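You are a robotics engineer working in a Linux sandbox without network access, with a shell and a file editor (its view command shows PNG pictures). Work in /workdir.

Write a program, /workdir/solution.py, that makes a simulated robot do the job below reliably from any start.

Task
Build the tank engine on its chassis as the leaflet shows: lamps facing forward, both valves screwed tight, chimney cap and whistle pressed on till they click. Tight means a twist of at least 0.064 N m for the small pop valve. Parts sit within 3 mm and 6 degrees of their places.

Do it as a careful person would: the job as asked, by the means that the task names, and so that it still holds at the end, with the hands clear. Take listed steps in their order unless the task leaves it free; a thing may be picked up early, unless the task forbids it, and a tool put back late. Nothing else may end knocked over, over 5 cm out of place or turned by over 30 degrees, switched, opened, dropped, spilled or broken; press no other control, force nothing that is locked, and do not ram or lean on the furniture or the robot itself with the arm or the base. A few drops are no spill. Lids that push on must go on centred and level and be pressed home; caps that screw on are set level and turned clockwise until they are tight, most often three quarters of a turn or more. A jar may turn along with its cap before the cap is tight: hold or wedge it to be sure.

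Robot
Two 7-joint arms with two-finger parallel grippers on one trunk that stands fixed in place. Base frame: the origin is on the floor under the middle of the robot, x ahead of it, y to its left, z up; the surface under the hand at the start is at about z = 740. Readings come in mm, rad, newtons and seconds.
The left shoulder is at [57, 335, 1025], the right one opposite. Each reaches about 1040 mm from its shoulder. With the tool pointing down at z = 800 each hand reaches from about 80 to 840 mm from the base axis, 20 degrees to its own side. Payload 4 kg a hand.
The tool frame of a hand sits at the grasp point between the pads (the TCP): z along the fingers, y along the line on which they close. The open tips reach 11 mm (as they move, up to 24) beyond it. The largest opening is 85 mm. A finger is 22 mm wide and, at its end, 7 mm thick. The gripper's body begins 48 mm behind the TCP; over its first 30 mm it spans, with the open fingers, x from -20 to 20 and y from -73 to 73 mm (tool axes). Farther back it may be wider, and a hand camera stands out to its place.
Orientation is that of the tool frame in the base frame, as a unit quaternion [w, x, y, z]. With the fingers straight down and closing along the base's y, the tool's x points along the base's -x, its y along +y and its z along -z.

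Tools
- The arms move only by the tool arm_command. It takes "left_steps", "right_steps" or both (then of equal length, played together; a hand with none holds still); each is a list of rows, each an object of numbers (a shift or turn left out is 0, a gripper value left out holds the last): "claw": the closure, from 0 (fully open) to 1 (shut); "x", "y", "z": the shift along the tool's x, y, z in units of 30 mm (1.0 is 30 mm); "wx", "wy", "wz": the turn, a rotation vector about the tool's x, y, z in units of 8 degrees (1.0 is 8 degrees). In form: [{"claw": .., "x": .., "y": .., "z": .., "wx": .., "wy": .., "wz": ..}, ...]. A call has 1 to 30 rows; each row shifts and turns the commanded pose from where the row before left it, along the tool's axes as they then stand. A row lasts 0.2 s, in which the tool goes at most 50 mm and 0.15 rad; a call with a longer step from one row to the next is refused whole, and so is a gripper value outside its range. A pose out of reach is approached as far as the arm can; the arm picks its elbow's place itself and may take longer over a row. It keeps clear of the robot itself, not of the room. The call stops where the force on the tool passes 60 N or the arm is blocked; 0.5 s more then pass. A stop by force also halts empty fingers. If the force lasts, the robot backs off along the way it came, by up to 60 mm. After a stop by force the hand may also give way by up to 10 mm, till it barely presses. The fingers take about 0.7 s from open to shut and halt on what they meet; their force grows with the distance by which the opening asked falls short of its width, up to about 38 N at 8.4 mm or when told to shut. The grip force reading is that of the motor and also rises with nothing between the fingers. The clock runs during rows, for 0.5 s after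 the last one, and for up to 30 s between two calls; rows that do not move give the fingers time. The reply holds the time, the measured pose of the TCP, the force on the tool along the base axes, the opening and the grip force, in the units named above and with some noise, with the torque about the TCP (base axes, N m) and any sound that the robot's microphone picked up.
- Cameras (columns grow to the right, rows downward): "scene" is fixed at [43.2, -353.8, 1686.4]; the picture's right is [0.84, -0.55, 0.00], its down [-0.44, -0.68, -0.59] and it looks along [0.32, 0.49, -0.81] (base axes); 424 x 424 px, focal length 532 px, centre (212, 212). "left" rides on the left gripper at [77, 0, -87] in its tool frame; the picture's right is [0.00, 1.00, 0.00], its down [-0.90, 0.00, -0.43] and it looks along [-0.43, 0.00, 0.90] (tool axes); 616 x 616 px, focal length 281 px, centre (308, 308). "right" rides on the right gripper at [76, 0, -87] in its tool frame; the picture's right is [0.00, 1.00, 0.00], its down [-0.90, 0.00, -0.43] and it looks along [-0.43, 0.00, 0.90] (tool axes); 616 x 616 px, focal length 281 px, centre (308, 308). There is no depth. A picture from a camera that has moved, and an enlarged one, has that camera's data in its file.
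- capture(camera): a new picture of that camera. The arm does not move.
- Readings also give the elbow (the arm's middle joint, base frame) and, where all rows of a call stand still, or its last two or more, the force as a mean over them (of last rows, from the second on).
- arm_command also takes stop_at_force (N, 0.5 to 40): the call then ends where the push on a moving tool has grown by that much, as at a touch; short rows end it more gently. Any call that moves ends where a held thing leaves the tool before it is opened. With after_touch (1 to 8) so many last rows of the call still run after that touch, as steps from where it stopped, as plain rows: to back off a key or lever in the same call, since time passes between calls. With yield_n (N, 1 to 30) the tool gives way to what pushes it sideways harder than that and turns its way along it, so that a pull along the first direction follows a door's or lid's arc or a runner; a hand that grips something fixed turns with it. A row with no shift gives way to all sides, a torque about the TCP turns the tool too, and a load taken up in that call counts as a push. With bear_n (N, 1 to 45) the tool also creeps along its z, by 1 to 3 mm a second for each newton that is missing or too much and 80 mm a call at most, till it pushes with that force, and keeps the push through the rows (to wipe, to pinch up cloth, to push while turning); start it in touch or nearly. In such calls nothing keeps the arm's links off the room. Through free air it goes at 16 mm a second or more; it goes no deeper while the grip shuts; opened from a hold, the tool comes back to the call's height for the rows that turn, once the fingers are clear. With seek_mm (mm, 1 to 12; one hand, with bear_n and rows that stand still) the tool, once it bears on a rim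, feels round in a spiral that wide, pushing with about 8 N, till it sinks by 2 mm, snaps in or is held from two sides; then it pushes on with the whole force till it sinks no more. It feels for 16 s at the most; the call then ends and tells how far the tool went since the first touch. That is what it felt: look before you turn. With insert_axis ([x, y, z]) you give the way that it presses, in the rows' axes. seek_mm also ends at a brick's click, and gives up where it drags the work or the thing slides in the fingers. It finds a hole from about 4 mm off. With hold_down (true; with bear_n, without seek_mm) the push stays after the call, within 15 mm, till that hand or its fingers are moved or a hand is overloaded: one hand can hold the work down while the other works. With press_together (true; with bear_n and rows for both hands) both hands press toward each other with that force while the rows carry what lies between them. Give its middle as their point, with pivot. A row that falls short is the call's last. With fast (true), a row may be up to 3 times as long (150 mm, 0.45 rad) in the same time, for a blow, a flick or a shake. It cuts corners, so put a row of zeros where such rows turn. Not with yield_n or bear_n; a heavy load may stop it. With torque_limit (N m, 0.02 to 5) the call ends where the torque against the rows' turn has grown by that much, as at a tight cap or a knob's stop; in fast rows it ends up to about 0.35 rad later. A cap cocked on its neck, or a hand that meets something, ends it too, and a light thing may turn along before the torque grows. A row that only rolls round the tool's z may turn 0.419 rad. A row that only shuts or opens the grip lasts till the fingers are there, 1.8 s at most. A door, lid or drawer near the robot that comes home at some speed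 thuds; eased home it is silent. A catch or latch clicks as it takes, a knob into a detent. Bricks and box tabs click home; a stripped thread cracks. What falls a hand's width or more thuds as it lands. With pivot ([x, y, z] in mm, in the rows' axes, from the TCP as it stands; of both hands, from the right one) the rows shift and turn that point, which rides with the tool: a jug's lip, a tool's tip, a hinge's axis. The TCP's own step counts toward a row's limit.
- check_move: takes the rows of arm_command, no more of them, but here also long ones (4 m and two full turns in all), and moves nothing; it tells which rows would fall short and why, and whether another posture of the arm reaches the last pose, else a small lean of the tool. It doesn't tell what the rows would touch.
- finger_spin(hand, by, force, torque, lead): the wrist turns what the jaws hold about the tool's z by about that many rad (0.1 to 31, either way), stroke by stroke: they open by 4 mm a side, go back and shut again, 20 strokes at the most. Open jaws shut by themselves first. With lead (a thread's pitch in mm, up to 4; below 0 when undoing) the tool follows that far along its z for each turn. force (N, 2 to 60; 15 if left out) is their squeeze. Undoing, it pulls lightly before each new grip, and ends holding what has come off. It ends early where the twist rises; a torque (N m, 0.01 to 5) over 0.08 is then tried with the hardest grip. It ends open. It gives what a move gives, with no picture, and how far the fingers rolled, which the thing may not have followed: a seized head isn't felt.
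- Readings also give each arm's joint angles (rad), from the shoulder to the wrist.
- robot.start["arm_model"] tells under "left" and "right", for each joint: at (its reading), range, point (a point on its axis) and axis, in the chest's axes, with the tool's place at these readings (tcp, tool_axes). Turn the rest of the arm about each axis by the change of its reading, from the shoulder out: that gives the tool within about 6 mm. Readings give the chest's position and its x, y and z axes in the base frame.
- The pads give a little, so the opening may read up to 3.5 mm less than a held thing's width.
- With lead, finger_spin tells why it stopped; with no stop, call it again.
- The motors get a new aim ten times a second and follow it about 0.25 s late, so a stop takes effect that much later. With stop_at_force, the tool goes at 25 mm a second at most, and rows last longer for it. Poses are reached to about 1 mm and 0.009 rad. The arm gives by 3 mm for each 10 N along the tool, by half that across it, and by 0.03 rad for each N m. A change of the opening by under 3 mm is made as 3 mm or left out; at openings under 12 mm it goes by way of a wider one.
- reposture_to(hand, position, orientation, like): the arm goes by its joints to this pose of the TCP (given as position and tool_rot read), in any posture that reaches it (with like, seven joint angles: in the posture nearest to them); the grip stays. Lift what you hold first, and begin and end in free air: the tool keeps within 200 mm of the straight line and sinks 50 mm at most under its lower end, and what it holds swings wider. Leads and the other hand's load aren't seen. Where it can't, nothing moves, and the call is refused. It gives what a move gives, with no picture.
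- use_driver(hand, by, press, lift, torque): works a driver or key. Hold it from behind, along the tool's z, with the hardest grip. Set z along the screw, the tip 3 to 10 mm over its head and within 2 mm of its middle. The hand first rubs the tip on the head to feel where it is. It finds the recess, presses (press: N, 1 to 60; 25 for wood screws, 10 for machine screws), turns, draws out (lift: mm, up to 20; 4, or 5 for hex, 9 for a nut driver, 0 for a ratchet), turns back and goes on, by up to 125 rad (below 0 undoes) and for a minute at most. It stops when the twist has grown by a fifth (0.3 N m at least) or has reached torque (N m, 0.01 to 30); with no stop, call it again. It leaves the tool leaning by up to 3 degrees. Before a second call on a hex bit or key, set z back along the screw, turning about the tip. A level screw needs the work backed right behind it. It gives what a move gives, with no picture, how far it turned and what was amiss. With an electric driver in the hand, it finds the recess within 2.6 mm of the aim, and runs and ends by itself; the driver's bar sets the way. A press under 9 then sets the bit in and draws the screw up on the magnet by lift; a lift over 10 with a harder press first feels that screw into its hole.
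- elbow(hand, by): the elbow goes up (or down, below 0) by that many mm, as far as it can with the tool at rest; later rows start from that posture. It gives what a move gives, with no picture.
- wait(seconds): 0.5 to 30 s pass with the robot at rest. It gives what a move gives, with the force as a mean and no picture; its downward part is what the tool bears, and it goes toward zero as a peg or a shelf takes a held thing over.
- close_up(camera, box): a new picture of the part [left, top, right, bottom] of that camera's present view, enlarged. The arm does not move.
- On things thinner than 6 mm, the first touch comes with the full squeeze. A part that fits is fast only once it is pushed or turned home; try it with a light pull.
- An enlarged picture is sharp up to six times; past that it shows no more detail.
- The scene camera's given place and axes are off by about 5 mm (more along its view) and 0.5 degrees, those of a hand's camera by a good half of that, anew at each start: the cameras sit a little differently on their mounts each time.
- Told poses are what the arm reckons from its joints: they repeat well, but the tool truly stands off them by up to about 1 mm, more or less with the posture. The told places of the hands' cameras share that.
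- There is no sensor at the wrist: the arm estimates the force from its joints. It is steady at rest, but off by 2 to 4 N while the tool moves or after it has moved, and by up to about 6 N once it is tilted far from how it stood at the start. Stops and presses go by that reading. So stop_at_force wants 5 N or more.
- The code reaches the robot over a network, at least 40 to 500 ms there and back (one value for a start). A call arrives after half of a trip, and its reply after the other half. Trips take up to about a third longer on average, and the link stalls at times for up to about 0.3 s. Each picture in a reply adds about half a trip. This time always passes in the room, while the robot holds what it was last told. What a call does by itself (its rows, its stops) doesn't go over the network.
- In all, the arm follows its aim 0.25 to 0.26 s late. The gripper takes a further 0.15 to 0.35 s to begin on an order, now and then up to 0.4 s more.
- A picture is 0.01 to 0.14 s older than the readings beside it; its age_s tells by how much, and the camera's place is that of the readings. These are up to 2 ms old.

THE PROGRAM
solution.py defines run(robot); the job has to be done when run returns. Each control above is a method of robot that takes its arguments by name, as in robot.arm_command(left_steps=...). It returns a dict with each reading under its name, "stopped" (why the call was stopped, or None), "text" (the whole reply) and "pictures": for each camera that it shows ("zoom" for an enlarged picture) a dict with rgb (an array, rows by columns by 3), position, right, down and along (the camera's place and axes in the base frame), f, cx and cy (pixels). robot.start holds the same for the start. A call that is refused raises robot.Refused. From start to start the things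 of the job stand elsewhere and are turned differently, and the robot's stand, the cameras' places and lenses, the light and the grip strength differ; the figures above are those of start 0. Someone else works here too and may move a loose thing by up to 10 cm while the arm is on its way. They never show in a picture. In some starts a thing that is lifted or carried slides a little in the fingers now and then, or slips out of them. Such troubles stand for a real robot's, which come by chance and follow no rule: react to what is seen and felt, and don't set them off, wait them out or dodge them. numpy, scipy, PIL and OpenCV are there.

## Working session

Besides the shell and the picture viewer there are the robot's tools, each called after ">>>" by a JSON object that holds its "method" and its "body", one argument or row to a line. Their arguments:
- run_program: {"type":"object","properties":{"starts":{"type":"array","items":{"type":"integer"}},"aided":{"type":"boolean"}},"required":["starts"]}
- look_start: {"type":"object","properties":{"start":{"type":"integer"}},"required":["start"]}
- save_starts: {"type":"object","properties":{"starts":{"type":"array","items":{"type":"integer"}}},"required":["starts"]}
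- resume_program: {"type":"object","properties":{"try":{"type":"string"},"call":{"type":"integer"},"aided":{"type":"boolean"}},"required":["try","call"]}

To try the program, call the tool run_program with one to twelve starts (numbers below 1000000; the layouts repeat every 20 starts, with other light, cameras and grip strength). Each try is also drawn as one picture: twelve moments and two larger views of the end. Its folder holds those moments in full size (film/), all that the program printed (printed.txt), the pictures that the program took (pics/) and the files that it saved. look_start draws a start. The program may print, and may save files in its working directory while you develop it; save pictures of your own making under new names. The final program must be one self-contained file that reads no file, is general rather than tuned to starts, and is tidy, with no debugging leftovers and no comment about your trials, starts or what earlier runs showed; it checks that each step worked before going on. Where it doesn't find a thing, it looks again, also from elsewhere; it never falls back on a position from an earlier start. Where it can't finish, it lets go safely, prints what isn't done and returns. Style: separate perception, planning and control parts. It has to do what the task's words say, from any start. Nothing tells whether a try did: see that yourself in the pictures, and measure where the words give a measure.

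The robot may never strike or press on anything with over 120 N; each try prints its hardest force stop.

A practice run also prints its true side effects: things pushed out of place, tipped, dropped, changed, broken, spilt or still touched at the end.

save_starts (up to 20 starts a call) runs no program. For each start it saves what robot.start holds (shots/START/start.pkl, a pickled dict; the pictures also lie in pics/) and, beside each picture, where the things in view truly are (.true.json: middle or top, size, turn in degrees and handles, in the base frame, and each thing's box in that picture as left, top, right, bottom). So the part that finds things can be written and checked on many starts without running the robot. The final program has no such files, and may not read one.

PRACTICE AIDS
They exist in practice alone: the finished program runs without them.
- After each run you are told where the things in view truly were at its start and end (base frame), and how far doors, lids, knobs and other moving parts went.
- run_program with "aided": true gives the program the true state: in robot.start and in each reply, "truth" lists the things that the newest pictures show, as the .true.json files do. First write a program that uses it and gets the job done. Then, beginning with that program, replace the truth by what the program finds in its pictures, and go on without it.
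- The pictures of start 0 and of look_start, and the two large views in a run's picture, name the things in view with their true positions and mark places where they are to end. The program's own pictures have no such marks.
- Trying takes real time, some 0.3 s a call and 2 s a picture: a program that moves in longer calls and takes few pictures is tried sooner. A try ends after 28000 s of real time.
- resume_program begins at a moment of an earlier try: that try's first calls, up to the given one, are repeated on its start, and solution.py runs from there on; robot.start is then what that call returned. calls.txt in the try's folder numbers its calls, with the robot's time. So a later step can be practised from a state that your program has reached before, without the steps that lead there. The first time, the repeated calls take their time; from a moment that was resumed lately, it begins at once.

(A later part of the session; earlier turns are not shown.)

```bash
cd /workdir; cat src/a_geometry.py src/c1_edges.py
```

```text
"""Builds the tank engine on its chassis, in the order of the leaflet.

Lengths are in mm and angles in degrees unless noted. A pose is a 4 x 4 matrix.
The file has five parts: geometry, the kit, perception, planning, and control with the job itself.
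"""
import contextlib
import itertools
import math
from collections import Counter, namedtuple
from dataclasses import dataclass
from functools import cached_property, lru_cache

import cv2
import numpy as np
from scipy.spatial import ConvexHull, cKDTree
from scipy.spatial.transform import Rotation

# ======================================================================================
# Geometry
# ======================================================================================

X, Y, Z = np.eye(3)


def unit(v):
    v = np.asarray(v, float)
    return v / np.maximum(np.linalg.norm(v, axis=-1, keepdims=True), 1e-12)


def batches(count, size):
    """Slices that take a long array piece by piece, to spare memory."""
    return [slice(first, first + size) for first in range(0, count, size)]


def pose(rotation=None, position=(0, 0, 0)):
    T = np.eye(4)
    if rotation is not None:
        T[:3, :3] = rotation
    T[:3, 3] = position
    return T


def shift(x=0.0, y=0.0, z=0.0):
    return pose(position=(x, y, z))


def turn(axis, degrees):
    return pose(Rotation.from_rotvec(unit(axis) * math.radians(degrees)).as_matrix())


def inverse(T):
    return pose(T[:3, :3].T, -T[:3, :3].T @ T[:3, 3])


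def apply(T, points):
    return np.asarray(points, float) @ T[:3, :3].T + T[:3, 3]


def rotation_vector(R):
    return Rotation.from_matrix(R).as_rotvec()


def angle_between(a, b):
    return math.degrees(math.acos(float(np.clip(unit(a) @ unit(b), -1, 1))))


def yaw_of(T):
    return math.degrees(math.atan2(T[1, 0] - T[0, 1], T[0, 0] + T[1, 1]))


def swing(a, b):
    """The shortest turn that takes direction a to direction b."""
    axis = np.cross(unit(a), unit(b))
    if np.linalg.norm(axis) < 1e-9:
        axis = np.cross(a, X if abs(unit(a)[0]) < 0.9 else Y)
    return turn(axis, angle_between(a, b))


def nudged(T, step):
    """T shifted by step[:3] and turned about its own origin by step[3:] (rad), in the outer axes."""
    return pose(Rotation.from_rotvec(step[3:]).as_matrix() @ T[:3, :3], T[:3, 3] + step[:3])


def difference(T, T0):
    """The step for which nudged(T0, step) is T."""
    return np.concatenate([T[:3, 3] - T0[:3, 3], rotation_vector(T[:3, :3] @ T0[:3, :3].T)])


Loft = namedtuple('Loft', 'rings colours')


def loft(rings, colour, closed=True):
    """A skin over rings of points, each anticlockwise about the way from the first to the last."""
    rings = [np.asarray(ring, float) for ring in rings]
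    colours = list(colour) if isinstance(colour, (list, tuple)) else [colour] * (len(rings) - 1)
    if closed:
        rings = [rings[0] * 0 + rings[0].mean(0)] + rings + [rings[-1] * 0 + rings[-1].mean(0)]
        colours = colours[:1] + colours + colours[-1:]
    return Loft(np.array(rings), colours)


def moved(T, skin):
    return Loft(apply(T, skin.rings), skin.colours)


def lathe(profile, colour, sides=24):
    """A turned shape about z; the profile lists (radius, height) from the foot outward and up."""
    a = np.arange(sides) * 2 * np.pi / sides
    rings = [np.stack([r * np.cos(a), r * np.sin(a), 0 * a + z], 1) for r, z in profile]
    return loft(rings, colour, closed=False)


def rod(radius, z0, z1, colour, sides=24):
    return lathe([(0, z0), (radius, z0), (radius, z1), (0, z1)], colour, sides)


def rectangle(half_x, half_y, z, radius=0.0):
    ring = []
    for quarter, (sx, sy) in enumerate([(1, 1), (-1, 1), (-1, -1), (1, -1)]):
        for a in np.radians(90 * quarter + np.array([0, 45, 90] if radius else [0])):
            ring.append([sx * (half_x - radius) + radius * np.cos(a), sy * (half_y - radius) + radius * np.sin(a), z])
    return np.array(ring)


def block(half_x, half_y, z0, z1, colour, x=0.0, y=0.0, radius=0.0, socket=0.0):
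    """A box; with a radius its upper and upright edges are rounded, and it may be hollow from below for some depth."""
    rings = [rectangle(half_x - 3, half_y - 3, z, radius / 100) for z in (z0 + socket, z0) if socket]
    rings += [rectangle(half_x, half_y, z0, radius), rectangle(half_x, half_y, z1 - radius, radius)]
    if radius:
        for inset, drop in [(0.293 * radius, 0.293 * radius), (0.99 * radius, 0)]:
            rings.append(rectangle(half_x - inset, half_y - inset, z1 - drop, radius - inset))
    return moved(shift(x, y), loft(rings, colour))


class Mesh:
    """Faces and edges of a set of lofts."""

    def __init__(self, *skins):
        quads, colours, ends, sides, count = [], [], [], [], 0
        for rings, band_colours in skins:
            bands, n = len(rings) - 1, rings.shape[1]
            following = np.roll(rings, -1, 1)
            quads.append(np.stack([rings[:-1], following[:-1], following[1:], rings[1:]], 2).reshape(-1, 4, 3))
            colours.append(np.repeat(band_colours, n))
            face = count + np.arange(bands * n).reshape(bands, n)
            ends.append(np.stack([rings[1:-1], following[1:-1]], 2).reshape(-1, 2, 3))
            sides.append(np.stack([face[:-1], face[1:]], 2).reshape(-1, 2))
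            ends.append(np.stack([rings[:-1], rings[1:]], 2).reshape(-1, 2, 3))
            sides.append(np.stack([np.roll(face, 1, 1), face], 2).reshape(-1, 2))
            count += bands * n
        self.quads, self.colours = np.concatenate(quads), np.concatenate(colours)
        self.ends, self.sides = np.concatenate(ends), np.concatenate(sides)
        cross = np.cross(self.quads[:, 2] - self.quads[:, 0], self.quads[:, 3] - self.quads[:, 1])
        self.normals, self.areas = unit(cross), np.linalg.norm(cross, axis=1) / 2
        self.offsets = (self.normals * self.quads[:, 0]).sum(1)
        first, second = self.sides.T
        self.sharp = ((self.normals[first] * self.normals[second]).sum(1) < math.cos(math.radians(33))) \
            | (self.colours[first] != self.colours[second])
        self.corners = np.unique(self.quads.reshape(-1, 3).round(3), axis=0)
        self.low, self.high = self.corners.min(0), self.corners.max(0)
        self.middle = (self.low + self.high) / 2
        self.radius = float(np.linalg.norm(self.corners - self.middle, axis=1).max())

    def facing(self, eye):
        return self.normals @ eye > self.offsets

    def cast(self, eye, rays):
        """For rays from the eye, in the mesh's frame: how many ray lengths to the first face, and which it is."""
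        reach, face = np.full(len(rays), np.inf), np.full(len(rays), -1)
        to_middle = self.middle - eye
        near = np.flatnonzero(np.linalg.norm(np.cross(unit(rays), to_middle), axis=1) <= self.radius)
        if not len(near):
            return reach, face
        front = np.flatnonzero(self.facing(eye))
        corners = self.quads[front] - eye
        walls = np.cross(corners, np.roll(corners, -1, 1)).astype(np.float32)
        for batch in batches(len(near), 4000):
            directions = rays[near[batch]].astype(np.float32)
            inside = np.ones((len(directions), len(front)), bool)
            for k in range(4):
                inside &= directions @ walls[:, k].T <= 0
            i, j = np.nonzero(inside)
            i, j = near[batch][i], front[j]
            t = (self.offsets[j] - self.normals[j] @ eye) / np.minimum((self.normals[j] * rays[i]).sum(1), -1e-12)
            order = np.argsort(-t)
            reach[i[order]], face[i[order]] = t[order], j[order]
        return reach, face

    @lru_cache(maxsize=None)
    def surface(self, spacing):
        """Points spread over the faces, about so far apart, with the face that each lies on."""
        points, faces = [], []
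        for index, (a, b, c, d) in enumerate(self.quads):
            across = max(np.linalg.norm(b - a), np.linalg.norm(c - d))
            along = max(np.linalg.norm(d - a), np.linalg.norm(c - b))
            u, v = np.meshgrid(*[np.linspace(0.02, 0.98, int(length / spacing * 1.5) + 2) for length in (across, along)])
            u, v = u.reshape(-1, 1), v.reshape(-1, 1)
            points.append((a * (1 - u) + b * u) * (1 - v) + (d * (1 - u) + c * u) * v)
            faces.append(np.full(len(u), index))
        points, faces = np.concatenate(points), np.concatenate(faces)
        outermost = np.argsort(-np.linalg.norm(points - self.middle, axis=1))
        keep = outermost[np.unique(np.floor(points[outermost] / spacing), axis=0, return_index=True)[1]]
        return points[keep], faces[keep]


# ======================================================================================
# Perception
# ======================================================================================

class View:
    """A picture with its camera. `mount` is the measured correction to the camera's told place.

    `tints` collects the colour of the board's wood in the pictures of one camera.
    """

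    def __init__(self, picture, mount=None, blockers=(), tints=None):
        self.tints = [] if tints is None else tints
        self.rgb = np.ascontiguousarray(picture['rgb'][..., :3])
        self.f, self.centre = float(picture['f']), np.array([picture['cx'], picture['cy']], float)
        axes = np.array([picture['right'], picture['down'], picture['along']], float).T
        self.told = pose(Rotation.from_matrix(axes).as_matrix(), picture['position'])
        self.blockers = list(blockers)
        self.size = np.array(self.rgb.shape[1::-1])
        self.set_mount(np.eye(4) if mount is None else mount)

    def set_mount(self, mount):
        self.mount, self.pose = mount, self.told @ mount
        self.eye, self.axes = self.pose[:3, 3], self.pose[:3, :3]

    def project(self, points):
        """Pixels and depths of points."""
        local = (np.asarray(points, float) - self.eye) @ self.axes
        depth = np.maximum(local[..., 2], 1.0)
        return self.centre + self.f * local[..., :2] / depth[..., None], depth

    def rays(self, pixels):
        flat = (np.asarray(pixels, float) - self.centre) / self.f
        return np.concatenate([flat, np.ones(flat.shape[:-1] + (1,))], -1) @ self.axes.T

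    def on_level(self, pixels, z):
        rays = self.rays(pixels)
        return self.eye + rays * ((z - self.eye[2]) / np.minimum(rays[..., 2], -1e-3))[..., None]

    def within(self, pixels, margin=2):
        return ((pixels > margin) & (pixels < self.size - margin)).all(-1)

    def cast(self, mesh, T, rays):
        return mesh.cast(apply(inverse(T), self.eye), rays @ T[:3, :3])

    def hidden(self, points, others, slack=1.0):
        """Which points lie behind the fingers or behind one of the other (mesh, pose) pairs."""
        rays = points - self.eye
        limit = 1 - slack / np.linalg.norm(rays, axis=1)
        hidden = np.zeros(len(points), bool)
        for mesh, T in itertools.chain(self.blockers, others):
            hidden |= self.cast(mesh, T, rays)[0] < limit
        return hidden

    @lru_cache(maxsize=16)
    def smoothed(self, level):
        """The logarithm of the colours, blurred over 2 ** (level / 2) pixels."""
        return cv2.GaussianBlur(np.log(self.rgb.astype(np.float32) + 25), (0, 0), 2 ** (level / 2))


def sample(image, pixels):
    """Image values at an (n, m, 2) array of pixel positions."""
    grid = (pixels - 0.5).astype(np.float32)
    return cv2.remap(image, grid[..., 0], grid[..., 1], cv2.INTER_LINEAR, borderMode=cv2.BORDER_REPLICATE)


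Edges = namedtuple('Edges', 'view points pixels normals scale outline edge along offsets strengths')


def expected_edges(view, mesh, T, others=(), count=260):
    """Points on the edges of a mesh that the view should show, with their image normals."""
    eye = apply(inverse(T), view.eye)
    first, second = mesh.facing(eye)[mesh.sides].T
    rough = (mesh.colours[mesh.sides] == ROUGH).T
    shown = np.flatnonzero(((first != second) | (first & second & mesh.sharp)) & ~(rough[0] & rough[1]))
    ends, depths = view.project(apply(T, mesh.ends[shown]))
    lengths = np.linalg.norm(ends[:, 1] - ends[:, 0], axis=1) * (depths.min(1) > 20)
    total = np.concatenate([[0], np.cumsum(np.minimum(lengths, 2000))])
    marks = np.arange(0.5, min(count * 8, total[-1] / 2)) * max(total[-1] / (count * 8), 2)
    index = np.minimum(np.searchsorted(total, marks) - 1, len(shown) - 1)
    along = (marks - total[index]) / np.maximum(total[index + 1] - total[index], 1e-9)
    edge = shown[index]
    points = mesh.ends[edge, 0] + along[:, None] * (mesh.ends[edge, 1] - mesh.ends[edge, 0])
    pixels, depths = view.project(apply(T, points))
    keep = np.flatnonzero(view.within(pixels, 4))
    keep = keep[::max(1, round(len(keep) / (2 * count)))]
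    if len(keep):
        keep = keep[~view.hidden(apply(T, points[keep]), [(mesh, T)], 0.4)]
    if len(keep):
        keep = keep[~view.hidden(apply(T, points[keep]), others, 2.0)]
    tangents = unit(ends[index[keep], 1] - ends[index[keep], 0])
    normals = np.stack([tangents[:, 1], -tangents[:, 0]], 1)
    outline = (first != second)[edge[keep]]
    return Edges(view, points[keep], pixels[keep], normals, view.f / depths[keep], outline, edge[keep], along[keep],
                 None, None)


def measured_edges(edges, reach):
    """Looks to both sides of each expected point, `reach` mm far, for the three best changes of colour."""
    step = max(reach * float(np.median(edges.scale)) / 12, 0.6)
    ticks = np.arange(-14, 15) * step
    line = edges.pixels[:, None] + ticks[None, :, None] * edges.normals[:, None]
    tangents = edges.normals[:, None, ::-1] * [-1, 1]
    image = edges.view.smoothed(round(2 * math.log2(max(0.7, 0.7 * step))))
    profile = sum(sample(image, line + tangents * k * max(step, 1.5)) for k in (-1, 0, 1)) / 3
    change = profile[:, 2:] - profile[:, :-2]
    grey = change.mean(2, keepdims=True)
    slope = np.linalg.norm(grey + 2 * (change - grey), axis=2)
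    before, here, after = slope[:, :-2], slope[:, 1:-1], slope[:, 2:]
    peaks = np.where((here > before) & (here >= after), here, 0)
    offsets = ticks[2:-2] + step * 0.5 * (before - after) / np.minimum(before - 2 * here + after, -1e-6)
    best = np.argsort(-peaks, 1)[:, :3]
    peaks, offsets = np.take_along_axis(peaks, best, 1), np.take_along_axis(offsets, best, 1)
    strengths = peaks ** 2 / (peaks ** 2 + 0.08 ** 2) * np.sqrt(peaks / np.maximum(peaks[:, :1], 1e-6))
    return edges._replace(offsets=np.where(peaks > 0, offsets, 1e3), strengths=strengths)


def edge_errors(edges, T, spread):
    """How far each point is from the edge that it is taken to belong to (mm), with weight and gradient."""
    view, points = edges.view, apply(T, edges.points)
    pixels, depths = view.project(points)
    gone = ((pixels - edges.pixels) * edges.normals).sum(1)
    errors = (edges.offsets - gone[:, None]) / edges.scale[:, None]
    spread = np.maximum(spread, 0.7 / edges.scale)[:, None]
    odds = edges.strengths * np.exp(-0.5 * np.minimum((errors / spread) ** 2, 50))
    shares = odds / (odds.sum(1, keepdims=True) + 0.2)
    weights = shares.sum(1)
    lean = ((pixels - view.centre) * edges.normals).sum(1) / view.f
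    gradient = np.column_stack([edges.normals, -lean]) @ view.axes.T * (view.f / depths / edges.scale)[:, None]
    support = odds.max(1)
    return (shares * errors).sum(1) / np.maximum(weights, 1e-9), weights, gradient, points, support


Fit = namedtuple('Fit', 'pose support shown')


def looseness(T, shifts, turns, axes=np.eye(3), pivot=None):
    """The information matrix of a pose that is known to so many mm along, and degrees about, the given axes."""
    lever = np.zeros(3) if pivot is None else pivot - T[:3, 3]
    change = np.block([[axes.T, axes.T @ np.cross(np.eye(3), lever).T], [np.zeros((3, 3)), axes.T]])
    sigmas = np.concatenate([np.broadcast_to(shifts, 3), np.radians(np.broadcast_to(turns, 3))])
    return change.T @ np.diag(sigmas ** -2.0) @ change


def fit(mesh, start, views, known, others=(), reaches=(4, 2, 1), mount=None):
    """The pose near `start` at which the edges of a mesh lie on those in the views.

    `known` tells how well the start is known. With `mount`, the camera's mount is found as well and
    set in the views. The result tells what share of the edges was found, and on how many points.
    """
    T, supports = start, []
    for reach in reaches:
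        expected = [expected_edges(view, mesh, T, others) for view in views]
        found = [measured_edges(edges, reach) for edges in expected if len(edges.points) >= 8]
        for spread in np.geomspace(0.6 * reach, 0.22 * reach, 5):
            normal, right, supports = np.zeros((12, 12)), np.zeros(12), []
            normal[:6, :6], right[:6] = known, -known @ difference(T, start)
            normal[6:, 6:] = looseness(np.eye(4), (3, 3, 6), 0.4) * (1e12 if mount is None else 1)
            right[6:] = 0 if mount is None else -normal[6:, 6:] @ difference(mount, np.eye(4))
            for edges in found:
                errors, weights, gradient, points, support = edge_errors(edges, T, spread)
                axes = edges.view.told[:3, :3]
                slopes = np.hstack([gradient, np.cross(points - T[:3, 3], gradient),
                                    -gradient @ axes, -np.cross(points - edges.view.eye, gradient) @ axes])
                weights = weights * 40 / max(len(errors), 150) / np.maximum(max(0.3, spread), 0.7 / edges.scale) ** 2
                normal += slopes.T @ (slopes * weights[:, None])
                right += slopes.T @ (weights * errors)
                supports.append(support)
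            step = np.linalg.solve(normal, right)
            T = nudged(T, step[:6])
            if mount is not None:
                mount = nudged(mount, step[6:])
                for view in views:
                    view.set_mount(mount)
    supports = np.concatenate(supports + [[]])
    return Fit(T, float(supports.sum() / max(len(supports), 1)), len(supports))
```

```bash
cd /workdir; cat src/c2_search.py; cat dev/build.py dev/ed.py dev/sum.sh
```

```text
# The range of each material in brightness, red over green and green over blue: logarithms, against the board's wood.
# Further lines for a material cover its highlights and its sides, which mirror the wood.
NEUTRAL = (-0.19, -0.05), (-0.36, -0.17)
PALETTE = [
    (WOOD, (-0.85, 0.25), (-0.05, 0.06), (-0.10, 0.10)),
    (TABLE, (-0.30, 0.25), *NEUTRAL),
    (GREEN, (-2.2, 0.3), (-1.5, -0.2), (-0.2, 0.6)),
    (GREEN, (-1.3, -0.25), (-0.2, 0.02), (0.18, 0.42)),
    (BLACK, (-3.0, -0.4), (-0.18, 0.0), (-0.36, -0.08)),
    (BLACK, (-3.0, -1.25), (-0.1, 0.06), (-0.2, 0.03)),
    (BRASS, (-1.3, 0.6), (0.0, 0.33), (0.24, 1.3)),
    (BRASS, (-0.2, 0.6), (-0.06, 0.1), (0.24, 1.3)),
    (BRASS, (0.28, 0.9), (-0.14, 0.1), (-0.2, 0.3)),
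    (COPPER, (-1.5, 0.3), (0.2, 0.8), (-0.05, 0.5)),
    (WHITE, (-0.15, 0.8), *NEUTRAL),
    (WHITE, (-0.75, 0.0), (-0.08, 0.06), (-0.17, 0.05)),
    (RED, (-2.2, -0.3), (0.5, 1.8), (-0.3, 0.4)),
    (GREY, (-1.1, -0.2), *NEUTRAL),
    (STEEL, (-0.9, 0.9), (-0.19, 0.0), (-0.36, -0.1)),
    (BEECH, (-1.3, 0.05), (0.09, 0.25), (-0.03, 0.22)),
    (BROWN, (-2.0, -0.55), (0.04, 0.3), (-0.17, 0.1)),
    (PAPER, (0.0, 0.8), (-0.15, -0.02), (-0.3, -0.12)),
    (ROUGH, (-3.0, -0.4), (-0.2, 0.3), (-0.36, 0.1)),
]
SOFTNESS = (0.12, 0.04, 0.07)


def likeness(rgb, wood_at, tints):
    """For each material, how well each pixel fits it, from 0 to 1. Colours count against the wood seen in a mask, or before."""
    red, green, blue = np.log(rgb.astype(np.float32) + 12).transpose(2, 0, 1)
    features = green, red - green, green - blue
    warm = wood_at & (abs(features[1] - 0.13) < 0.09) & (abs(features[2] - 0.29) < 0.16) & (green > 4.4)
    if warm.mean() > 0.1:
        wood = [np.median(f[warm]) for f in features]
        tints.append(wood)
    else:
        wood = np.median(tints, 0) if tints else (5.15, 0.13, 0.29)
    layers = np.zeros((ROUGH + 1,) + green.shape, np.float32)
    for material, *ranges in PALETTE:
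        match = 1
        for values, middle, (low, high), soft in zip(features, wood, ranges, SOFTNESS):
            beyond = abs(values - np.float32(middle + (low + high) / 2)) - (high - low) / 2
            match = match * np.clip(1 - beyond / soft, 0, 1)
        layers[material] = np.maximum(layers[material], match)
    return layers


class Evidence:
    """The colours of a view, at half its size, beside what the things known so far would show there."""

    def __init__(self, view, things):
        self.view, self.size = view, view.size // 2
        self.rays = view.rays(np.moveaxis(np.indices(self.size[::-1])[::-1], 0, -1).reshape(-1, 2) * 2 + 1.0)
        self.depth = (TABLE_TOP - view.eye[2]) / np.minimum(self.rays[:, 2], -1e-3)
        self.shown = np.full(len(self.rays), TABLE)
        self.open = np.ones(len(self.rays), bool)
        for mesh, T in view.blockers:
            self.open &= view.cast(mesh, T, self.rays)[1] < 0
        self.things, self.explained = [], None
        self.add(*things)
        wood_at = (self.shown == WOOD) if (self.shown == WOOD).any() else self.open & (self.shown == TABLE)
        small = cv2.resize(view.rgb, tuple(self.size), interpolation=cv2.INTER_AREA)
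        self.layers = likeness(small, wood_at.reshape(self.size[::-1]), view.tints).reshape(ROUGH + 1, -1)

    def add(self, *things):
        self.things += things
        for mesh, T in (thing.body for thing in things):
            reach, face = self.view.cast(mesh, T, self.rays)
            nearer = reach < self.depth
            self.depth[nearer], self.shown[nearer], self.explained = reach[nearer], mesh.colours[face[nearer]], None

    def locate(self, points):
        """The index of each point's pixel, and whether the point is in sight."""
        pixels, depths = self.view.project(points)
        cells = np.clip(pixels / 2, 0, self.size - 1).astype(np.int32)
        index = cells[..., 1] * self.size[0] + cells[..., 0]
        return index, self.view.within(pixels, 0) & self.open[index] & (depths < self.depth[index] + 4)

    def gains(self, points, materials):
        """How much better its material fits each point's pixel than what is known to be there; and whether it is in sight."""
        if self.explained is None:
            self.explained = np.zeros(len(self.rays), np.float32)
            for material in np.unique(self.shown):
                near = cv2.dilate((self.shown == material).astype(np.uint8).reshape(self.size[::-1]), np.ones((3, 3), np.uint8))
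                self.explained = np.maximum(self.explained, self.layers[material] * near.ravel())
        index, seen = self.locate(points)
        return (self.layers[materials, index] - self.explained[index]) * seen, seen

    def match(self, kind, T):
        """For a part that is known to be there: how many of its points show in their colour, and how many are in sight."""
        shape, middle = template(kind), apply(T, kind.mesh.middle)
        index, seen = self.locate(middle + shape.points @ T[:3, :3].T)
        weights = seen * np.maximum(shape.normals @ (unit(self.view.eye - middle) @ T[:3, :3]), 0)
        return np.array([self.layers[shape.materials, index] @ weights, weights.sum()])

    def trimmings(self, kind, T):
        """The same for its knobs and such, as shares of what one view shows of them on average."""
        shape = template(kind)
        trim = (shape.materials != shape.main) & (shape.materials != ROUGH)
        points = apply(T, kind.mesh.middle + shape.points[trim])
        index, seen = self.locate(points)
        facing = (shape.normals[trim] @ T[:3, :3].T * unit(self.view.eye - points)).sum(1)
        weights = (seen & ~self.view.hidden(points, [(kind.mesh, T)], 0.4)) * np.maximum(facing, 0)
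        return np.array([self.layers[shape.materials[trim], index] @ weights, weights.sum()]) * 4 / max(trim.sum(), 1)


Template = namedtuple('Template', 'points normals materials main hull area')
COMPASS = np.array([[math.cos(a), math.sin(a)] for a in np.arange(10) * np.pi / 5])


@lru_cache(maxsize=None)
def template(kind):
    """Points on a part, about its middle, in random order. They favour what is seen from all round, and rare materials."""
    mesh, random, hits = kind.mesh, np.random.default_rng(0), []
    ways = unit(random.normal(size=(60, 3)))
    for way in ways:
        eye = mesh.middle + 20 * mesh.radius * way
        aims = random.uniform(-1, 1, (300, 2)) @ swing(Z, way)[:3, :2].T * mesh.radius + mesh.middle
        reach, face = mesh.cast(eye, aims - eye)
        hits.append(np.column_stack([eye + (aims - eye)[face >= 0] * reach[face >= 0, None] - mesh.middle, face[face >= 0]]))
    hits = np.concatenate(hits)
    materials = mesh.colours[hits[:, 3].astype(int)]
    odds = np.bincount(materials)[materials] ** -0.4
    chosen = hits[random.choice(len(hits), 600, replace=False, p=odds / odds.sum())]
    points, faces = chosen[:, :3], chosen[:, 3].astype(int)
    hull = mesh.corners[np.unique((mesh.corners @ np.concatenate([ways[:20], -ways[:20]]).T).argmax(0))] - mesh.middle
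    area = 16 * mesh.radius ** 2 * len(hits) / (60 * 300)
    return Template(points, mesh.normals[faces], mesh.colours[faces], np.bincount(mesh.colours[faces]).argmax(), hull, area)


def halo(kind, turns, middles, item):
    """For parts in many poses: on what share of a line round their outline their main material shows in a view."""
    shape = template(kind)
    hull = middles[:, None] + shape.hull @ turns.transpose(0, 2, 1)
    outermost = (item.view.project(hull)[0] @ COMPASS.T).argmax(1)
    ring = np.take_along_axis(hull, outermost[..., None], 1) + (4 + 0.08 * kind.mesh.radius) * COMPASS @ item.view.axes[:, :2].T
    steps = np.roll(ring, 1, 1) - ring
    lengths = np.linalg.norm(steps @ item.view.axes[:, :2], axis=2)
    shown = sum(np.maximum(item.gains(ring + t * steps, shape.main)[0], 0) for t in (0.25, 0.75)) / 2
    return (shown * lengths).sum(1) / lengths.sum(1)


def colour_scores(kind, turns, middles, evidence, count, strict=1.0):
    """For parts in many poses: the area (mm2) in a view that their colours explain anew, and that as a share of it all.

    The same colours just outside a part's outline count against it, as far as the score is strict.
    """
    points, normals, materials = (values[:count] for values in template(kind)[:3])
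    total, weight, views = np.zeros((3, len(turns)))
    for item in evidence:
        pixels, depths = item.view.project(middles)
        near = np.flatnonzero(item.view.within(pixels, -0.5 * kind.mesh.radius * item.view.f / depths[:, None]))
        facing = np.maximum(np.einsum('ni,nij->nj', unit(item.view.eye - middles[near]), turns[near]) @ normals.T, 0)
        gains, seen = item.gains(middles[near, None] + points @ turns[near].transpose(0, 2, 1), materials)
        gains, seen = (gains * facing).sum(1), (seen * facing).sum(1)
        hopeful = near[gains > 0]
        total[near] += gains
        total[hopeful] -= 0.7 * strict * halo(kind, turns[hopeful], middles[hopeful], item) * seen[gains > 0]
        weight[near] += seen
        views[near] += seen / np.maximum(facing.sum(1), 1e-6)
    return total / np.maximum(views, 1) * template(kind).area / len(points), total / np.maximum(weight, 0.1 * len(points))


@lru_cache(maxsize=None)
def rests(kind):
    """The turns in which a part can lie on a level surface. The one in which it is laid out comes first."""
    sides = [turn(axis, 90) for axis in {0: [Y], 1: [Y, -Y, X, -X], 2: [Y, X]}[kind.folds]]
    ends = [np.eye(4), turn(X, 180)] * kind.standing
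    return np.array(sides + ends if kind is WHISTLE else ends + sides)[:, :3, :3]


def overturned(kind, T):
    """Whether a part lies otherwise than such parts are laid out."""
    return T[2, 2] < (-0.7 if kind in (VALVE, WHISTLE) else 0.8)


def apart(kind, turns, middles, other_turn, other_middle):
    """Roughly how far the ends of parts in these poses are from those of another."""
    sideways = [np.linalg.norm(turns[..., 0] - sign * other_turn[:, 0], axis=-1) for sign in (1, -1)]
    spun = {0: 0, 1: sideways[0], 2: np.minimum(*sideways)}[kind.folds]
    swung = np.linalg.norm(turns[..., 2] - other_turn[:, 2], axis=-1)
    return np.linalg.norm(middles - other_middle, axis=-1) + 0.7 * kind.mesh.radius * np.maximum(swung, spun)


def square(spot, half):
    return np.array([spot[0] - half, spot[1] - half, spot[0] + half, spot[1] + half])


def colour_candidates(kind, evidence, scene, zone, tumbled, effort):
    """The poses in a zone (x0, y0, x1, y1) that the colours speak most for, by rounds of random trials near the best.

    A part that has tumbled may lie in any way and on top of other things.
    """
    random, mesh, shape = np.random.default_rng(effort), kind.mesh, template(kind)
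    feet = np.concatenate([shape.points[:30], shape.hull])
    terrain = scene.terrain().at if tumbled else scene.ground

    def random_turns(n):
        lying = rests(kind)[random.integers(len(rests(kind)) if tumbled else 1, size=n)]
        level = Rotation.from_rotvec(random.uniform(0, 2 * np.pi, (n, 1)) * Z).as_matrix() @ lying
        return np.where(random.random((n, 1, 1)) < 0.4 * tumbled, Rotation.random(n, random).as_matrix(), level)

    n = effort * int(np.clip((zone[2] - zone[0]) * (zone[3] - zone[1]) / (3 if tumbled else 0.7 * min(mesh.radius, 30)), 3000, 32000))
    turns = random_turns(n)
    middles = np.column_stack([random.uniform(zone[:2], zone[2:], (n, 2)), random.choice([0.0, 2000.0], n)])
    for spread, keep in [(0.5, 40), (0.35, 30), (0.22, 22), (0.13, 16), (0.08, 12), (0.04, 10), (0, 3 + kind.count + 2 * tumbled)]:
        scores, count = np.zeros(len(turns)), 36 if len(turns) == n else 100 if spread > 0.15 else 220
        for batch in batches(len(turns), 2000):
            reach = feet @ turns[batch].transpose(0, 2, 1)
            low, high = ((level(reach + middles[batch, None]) - reach[..., 2]).max(1) for level in (scene.ground, terrain))
            middles[batch, 2] = np.clip(middles[batch, 2], low, np.maximum(low, high))
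            scores[batch] = colour_scores(kind, turns[batch], middles[batch], evidence, count, 1 - 1.7 * spread)[0]
        scores[((middles[:, :2] < zone[:2]) | (middles[:, :2] > zone[2:])).any(1)] = 0
        if not tumbled:
            tilt = np.degrees(np.arccos(np.clip(turns[:, 2] @ rests(kind)[0, 2], -1, 1)))
            scores[tilt > np.where(abs(scene.inset(middles)) < mesh.radius, min(35, 700 / mesh.radius), 0.1)] = 0
        best = []
        while len(best) < keep * (1 + effort) / 2 and scores.max() > 0.01 * shape.area:
            best.append(scores.argmax())
            scores[apart(kind, turns, middles, turns[best[-1]], middles[best[-1]]) < 0.55 * mesh.radius] = 0
            scores[np.linalg.norm(middles - middles[best[-1]], axis=1) < mesh.radius] *= 0.93 if tumbled else 0.75
        if not spread or not best:
            return [pose(turns[i], middles[i] - turns[i] @ mesh.middle) for i in best]
        parents = np.repeat(best, 50)
        noise = random.normal(size=(len(parents), 6)) * spread * random.random((len(parents), 1))
        noise[:, 3:5] *= random.random((len(parents), 1)) < 0.35
        noise[:, 5] += np.pi / 2 * random.integers(4, size=len(parents)) * (random.random(len(parents)) < 0.15)
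        noise[::50] = 0
        middles = middles[parents] + noise[:, :3] * min(mesh.radius, 60)
        turns = Rotation.from_rotvec(noise[:, 3:] * [1.5, 1.5, 1]).as_matrix() @ turns[parents]
        fresh = (random.random(len(parents)) < spread) & (np.arange(len(parents)) % 50 > 0)
        turns[fresh] = random_turns(len(parents))[fresh]


def footing(kind, T):
    """The height of the surface on which a part would rest in this pose."""
    if kind is VALVE:
        return T[2, 3] - VALVE_FLATS / 2
    return T[2, 3] if T[2, 2] > 0.999 else apply(T, kind.mesh.corners)[:, 2].min()


def levelled(kind, T, scene, tolerance=4.0):
    """The pose of a part that lies flat on the board or on the table within so many degrees of T, or None."""
    ups = rests(kind)[:, 2]
    up = ups[np.argmax(ups @ T[2, :3])]
    if kind.folds == 0 and abs(up[2]) < 0.5:
        up = unit(T[2, :3] * [1, 1, 0])
        if kind is VALVE:
            up = apply(turn(Z, 60 * round(math.degrees(math.atan2(up[1], up[0])) / 60)), X)
    middle = apply(T, kind.mesh.middle)
    result = shift(*middle) @ swing(T[:3, :3] @ up, Z) @ shift(*-middle) @ T
    rise = scene.ground(middle) - footing(kind, result)
    flat = abs(T[2, :3] @ up) > math.cos(math.radians(tolerance)) or kind is VALVE and abs(T[2, 2]) < math.sin(math.radians(tolerance))
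    return shift(z=rise) @ result if flat and abs(rise) < 3 + 0.15 * tolerance else None


def with_symmetry(kind, T, known):
    """Adds that a round part's turn about its own axis is of no concern."""
    return known + looseness(T, 1e3, (1e3, 1e3, 0.1), T[:3, :3]) if kind.folds == 0 and kind is not VALVE else known


def lying_loose(kind, T, slack, level):
    """How well a part's pose is known if it may be so many mm off, and if it lies level on the ground or not."""
    rise, tilt = (0.4, 0.3) if level else (0.6 * slack, 2 * slack)
    return with_symmetry(kind, T, looseness(T, (slack, slack, rise), (tilt, tilt, 3 * slack), pivot=apply(T, kind.mesh.middle)))


Sighting = namedtuple('Sighting', 'thing support gain merit')


def neighbours(kind, T, evidence):
    """The bodies of the known things round a part."""
    middle = apply(T, kind.mesh.middle)
    return [thing.body for thing in evidence[0].things
            if np.linalg.norm(thing.middle - middle) < thing.kind.mesh.radius + kind.mesh.radius + 50]


def colour_gain(kind, T, evidence):
    return float(colour_scores(kind, T[None, :3, :3], apply(T, kind.mesh.middle)[None], evidence, 1000)[1][0])


def most_direct(evidence, spot):
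    return sorted(evidence, key=lambda item: np.linalg.norm(item.view.project(spot)[0] - item.view.size / 2))[:4]


def tilted_fit(kind, T, views, scene, others, reaches):
    """A fit of a part that may lean on something. If it ends up in the ground, it is done again with that corner on the surface."""
    found = fit(kind.mesh, T, views, lying_loose(kind, T, reaches[0], False), others, reaches[:1] + reaches)
    corners = apply(found.pose, kind.mesh.corners)
    depths = np.where(scene.inset(corners) > 3, BOARD_TOP, TABLE_TOP) - corners[:, 2]
    if depths.max() < 2.5:
        return found
    T, foot = shift(z=depths.max()) @ found.pose, corners[depths.argmax()] + Z * depths.max()
    known = lying_loose(kind, T, 2 * reaches[0], False) + looseness(T, (1e3, 1e3, 0.4), 1e3, pivot=foot)
    return fit(kind.mesh, T, views, known, others, reaches[:1] + reaches)


def sighted(kind, T, evidence, scene, rough=True):
    """A candidate, rough or already within a few mm, fitted to the edges and judged by them and by its colours."""
    middle, radius, others = apply(T, kind.mesh.middle), kind.mesh.radius, neighbours(kind, T, evidence)
    near = most_direct(evidence, middle)
    views = [item.view for item in near if item.view.within(item.view.project(middle)[0], -radius)]
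    reaches = (9, 5, 3, 1.8) if rough and radius > 40 else (4, 2.5, 1.5) if rough else (2.5, 1.5)
    flat, found = levelled(kind, T, scene, 16), []
    if flat is not None:
        found.append(fit(kind.mesh, flat, views, lying_loose(kind, flat, reaches[0], True), others, reaches))
    if flat is None or found[0].support < 0.55 and (scene.inset(middle) < radius or overturned(kind, T)):
        free = tilted_fit(kind, T, views, scene, others, reaches)
        if flat is None or levelled(kind, free.pose, scene) is None:
            found.append(free._replace(support=0.93 * free.support))
    best = max(found, key=lambda result: result.support)
    support, gain = best.support * min(1, best.shown / 60), colour_gain(kind, best.pose, near)
    return Sighting(Thing(kind, best.pose), support, gain, support + 0.5 * gain)


def scrutiny(thing, evidence):
    """A finer merit: each view is fitted by itself, missing trimmings count against the pose, and one view is not enough."""
    kind, others = thing.kind, neighbours(thing.kind, thing.pose, evidence)
    known, total, shown = with_symmetry(kind, thing.pose, looseness(thing.pose, 0.7, 1, pivot=thing.middle)), 0, 0
    for item in most_direct(evidence, thing.middle):
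        found = fit(kind.mesh, thing.pose, [item.view], known, others, (2.5, 1.5))
        matched, due = item.trimmings(kind, found.pose)
        weight = min(found.shown, 100)
        total += weight * (found.support + 0.5 * colour_gain(kind, found.pose, [item]) - 0.5 * max(0.7 * due - matched, 0))
        shown += weight
    return total / max(shown, 150) - 0.1


def presence(kind, found, evidence):
    """How surely a known part shows as it was fitted, by its edges and its colours."""
    matched, seen = sum(item.match(kind, found.pose) for item in evidence)
    return found.support + 0.5 * matched / max(seen, 1)


def look_alikes(kind, T, tumbled):
    """The same part turned about the middle of its bulk in the ways that leave its outline much as it is."""
    mesh, result = kind.mesh, []
    bulk = mesh.quads[mesh.colours == template(kind).main].reshape(-1, 3)
    size, middle = mesh.high - mesh.low, (bulk.min(0) + bulk.max(0)) / 2
    for R in Rotation.create_group('O').as_matrix():
        other = T @ shift(*middle) @ pose(R) @ shift(*-middle)
        same = [apart(kind, U[:3, :3], middle, other[:3, :3], middle) < 1 for U in [T] + result]
        stays = other[2, :3] @ T[2, :3] > 0.9 if kind.folds else max(abs(T[2, 2]), abs(other[2, 2])) < 0.75
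        if not any(same) and (abs(abs(R) @ size - size) < 0.3 * size).all() and (tumbled or stays):
            result.append(other)
    return result


def overlap(first, second):
    """Whether two things would take up the same room: a good share of the smaller lies deep under the skin of the larger."""
    small, large = sorted((first, second), key=lambda thing: thing.kind.mesh.radius)
    mesh = small.kind.mesh
    if np.linalg.norm(small.middle - large.middle) > mesh.radius + large.kind.mesh.radius:
        return False
    inner = apply(inverse(large.pose) @ small.pose, mesh.middle + 0.7 * template(small.kind).points[:60])
    skin, faces = large.kind.mesh.surface(3.0)
    nearest = np.linalg.norm(inner[:, None] - skin, axis=2).argmin(1)
    return (((inner - skin[nearest]) * large.kind.mesh.normals[faces[nearest]]).sum(1) < 0.5).mean() > 0.35


def possible(thing, scene, terrain):
    """Whether a thing can be where it seems: on its seat, or else resting on something and in the room of nothing else."""
    corners = apply(thing.pose, thing.kind.mesh.corners)
    return bool(scene.seat_under(thing)) or (corners[:, 2] - terrain.at(corners)).min() < 12 \
        and not any(overlap(thing, other) for other in scene.known(scene.board, scene.chassis))


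def best_reading(sighting, evidence, scene, margin=0.0):
    """A sighting, or one of its look-alikes with the same side up if that is better by a margin."""
    kind = sighting.thing.kind
    rivals = [sighted(kind, T, evidence, scene) for T in look_alikes(kind, sighting.thing.pose, False)]
    return max([sighting] + rivals, key=lambda rival: rival.merit + margin * (rival is sighting))


def closest_reading(sighting, evidence, scene):
    """Of a sighting and its look-alikes with any side up, the one that stands up best to scrutiny."""
    kind, best = sighting.thing.kind, sighting._replace(merit=scrutiny(sighting.thing, evidence))
    for _ in range(0 if scene.seat_under(sighting.thing) else 2):
        rivals = [sighted(kind, T, evidence, scene) for T in look_alikes(kind, best.thing.pose, True)]
        rivals = [rival._replace(merit=scrutiny(rival.thing, evidence)) for rival in sorted(rivals, key=lambda rival: -rival.merit)[:6]]
        if all(rival.merit <= best.merit for rival in rivals):
            break
        best = max(rivals, key=lambda rival: rival.merit)
    return best


def nearby(thing, evidence, scene):
    """Sightings of a thing round the spot where it was. A long one that has been pushed lengthwise still half shows at that spot."""
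    zone = square(thing.middle, 25 + thing.kind.mesh.radius)
    found = [sighted(thing.kind, T, evidence, scene) for T in colour_candidates(thing.kind, evidence, scene, zone, False, 1)]
    return [sighting for sighting in found if not any(overlap(sighting.thing, other) for other in scene.known(scene.board, scene.chassis, thing))]


def find_things(scene, views, wanted, zone, tumbled=False, bar=0.78):
    """Looks for the wanted kinds, the large ones first, and notes in the scene those that it is sure of.

    Gives the leads to the rest: the sightings that fell short, the best first.
    """
    evidence, wanted, leads = [Evidence(view, scene.known()) for view in views], list(wanted), []
    for effort in (1, 3) if views else ():
        leads = []
        for kind in sorted(set(wanted), key=lambda kind: (-template(kind).area, kind.name)):
            lost, terrain = [thing for thing in scene.things if thing.kind is kind and thing.lost], scene.terrain()
            candidates = [thing.pose for thing in lost]
            if any(thing.fallen for thing in lost):
                candidates += [scene.place_of(seat) for seat in scene.open_seats(kind)]
            for anyhow in {False, tumbled}:
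                candidates += colour_candidates(kind, evidence, scene, zone, anyhow, effort)
            for sighting in sorted((sighted(kind, T, evidence, scene) for T in candidates), key=lambda sighting: -sighting.merit):
                if kind not in wanted or not possible(sighting.thing, scene, terrain):
                    continue
                if sighting.merit > bar - 0.25:
                    sighting = (closest_reading if tumbled else best_reading)(sighting, evidence, scene)
                if sighting.merit > bar:
                    wanted.remove(kind)
                    scene.note(sighting.thing)
                    for item in evidence:
                        item.add(sighting.thing)
                else:
                    leads.append(sighting)
    return sorted((lead for lead in leads if lead.thing.kind in wanted and lead.merit > 0.4), key=lambda lead: -lead.merit)


def fit_sheet(kind, T, views, others):
    return fit(kind.mesh, T, views, looseness(T, (8, 8, 0.2), (0.02, 0.02, 1.5)), others, (18, 11, 7, 4))


def find_sheet(kind, views, others, near, span):
    """The board or the leaflet, within a span of a spot: first where its material ends all round its outline, then by its edges."""
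    evidence, face = [Evidence(view, []) for view in views], np.argmax(kind.mesh.normals[:, 2] * kind.mesh.areas)
    material, corners = {BOARD: (WOOD, rectangle(*BOARD.mesh.high)), CARD: (PAPER, kind.mesh.quads[face])}[kind]
    sides = list(zip(corners, np.roll(corners, 1, 0)))
    outline = np.concatenate([np.linspace(a, b, 25) for a, b in sides])
    outward = np.repeat([unit((a + b) / 2 - corners.mean(0)) for a, b in sides], 25, 0)
    origins = np.stack(np.meshgrid(*[np.arange(-half, half + 1, 11) for half in span], [0]), -1).reshape(-1, 1, 3) + [*near, TABLE_TOP]
    trials = []
    for yaw in np.arange(-20, 21, 2):
        scores = 0
        for item in evidence:
            (inner, inner_seen), (outer, outer_seen) = (item.locate(apply(turn(Z, yaw), outline + margin * outward) + origins)
                                                        for margin in (-8, 11))
            scores += (item.layers[material, inner] * (1 - item.layers[material, outer]) * inner_seen * outer_seen).sum(1)
        trials.append((scores.max(), shift(*origins[scores.argmax(), 0]) @ turn(Z, yaw)))
    T = max(trials, key=lambda trial: trial[0])[1]
    found = fit_sheet(kind, T, views, others)
    return Thing(kind, found.pose) if found.support > 0.3 else None
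"""python dev/build.py [tail files...] -> solution.py"""
import sys,glob
parts=[open(f).read() for f in sorted(glob.glob('/workdir/src/[a-z]*.py'))]
for f in sys.argv[1:]: parts.append('\n\n'+open(f).read())
open('/workdir/solution.py','w').write(''.join(parts))
compile(''.join(parts),'solution.py','exec')
def sub(f,a,b,n=1):
    f='/workdir/src/'+f if not f.startswith(('dev','/')) else f
    s=open(f).read(); assert a in s,(f,a); open(f,'w').write(s.replace(a,b) if n==0 else s.replace(a,b,n))
def between(f,a,b,new):
    f='/workdir/src/'+f if not f.startswith(('dev','/')) else f
    s=open(f).read(); i=s.index(a); j=s.index(b,i+1) if b else len(s); open(f,'w').write(s[:i]+new+s[j:])
# one-line digest per run
for d in "$@"; do echo "$(basename $d): $(grep '^\*\*' $d/trace.txt | sed 's/^\*\* *//' | python3 -c "
import sys,re
out=[];last=None
for l in sys.stdin:
    l=l.strip()
    m=re.match(r'PUT (.*) \[(.*)\]',l)
    if m:
        v=[float(x) for x in m[2].split()]
        if v[2]>(6.3 if 'valve' in m[1] else 3.5) or max(abs(v[0]),abs(v[1]))>1.5: out.append('PUT %s %s'%(m[1],v))
    elif l.startswith('SPIN'): out.append('S'+l[5]+l.split()[-1])
    elif l.startswith('LAGS'): out.append('L%d:%s'%(len(l.split('[')[1].split(']')[0].split()),l.split(']')[0].split()[-1]))
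    elif l.startswith('PRESS'): out.append('P'+l[6]+'/'.join(l.split()[2:]))
    else: out.append(l[:130])
print('; '.join(out))")"; done
```

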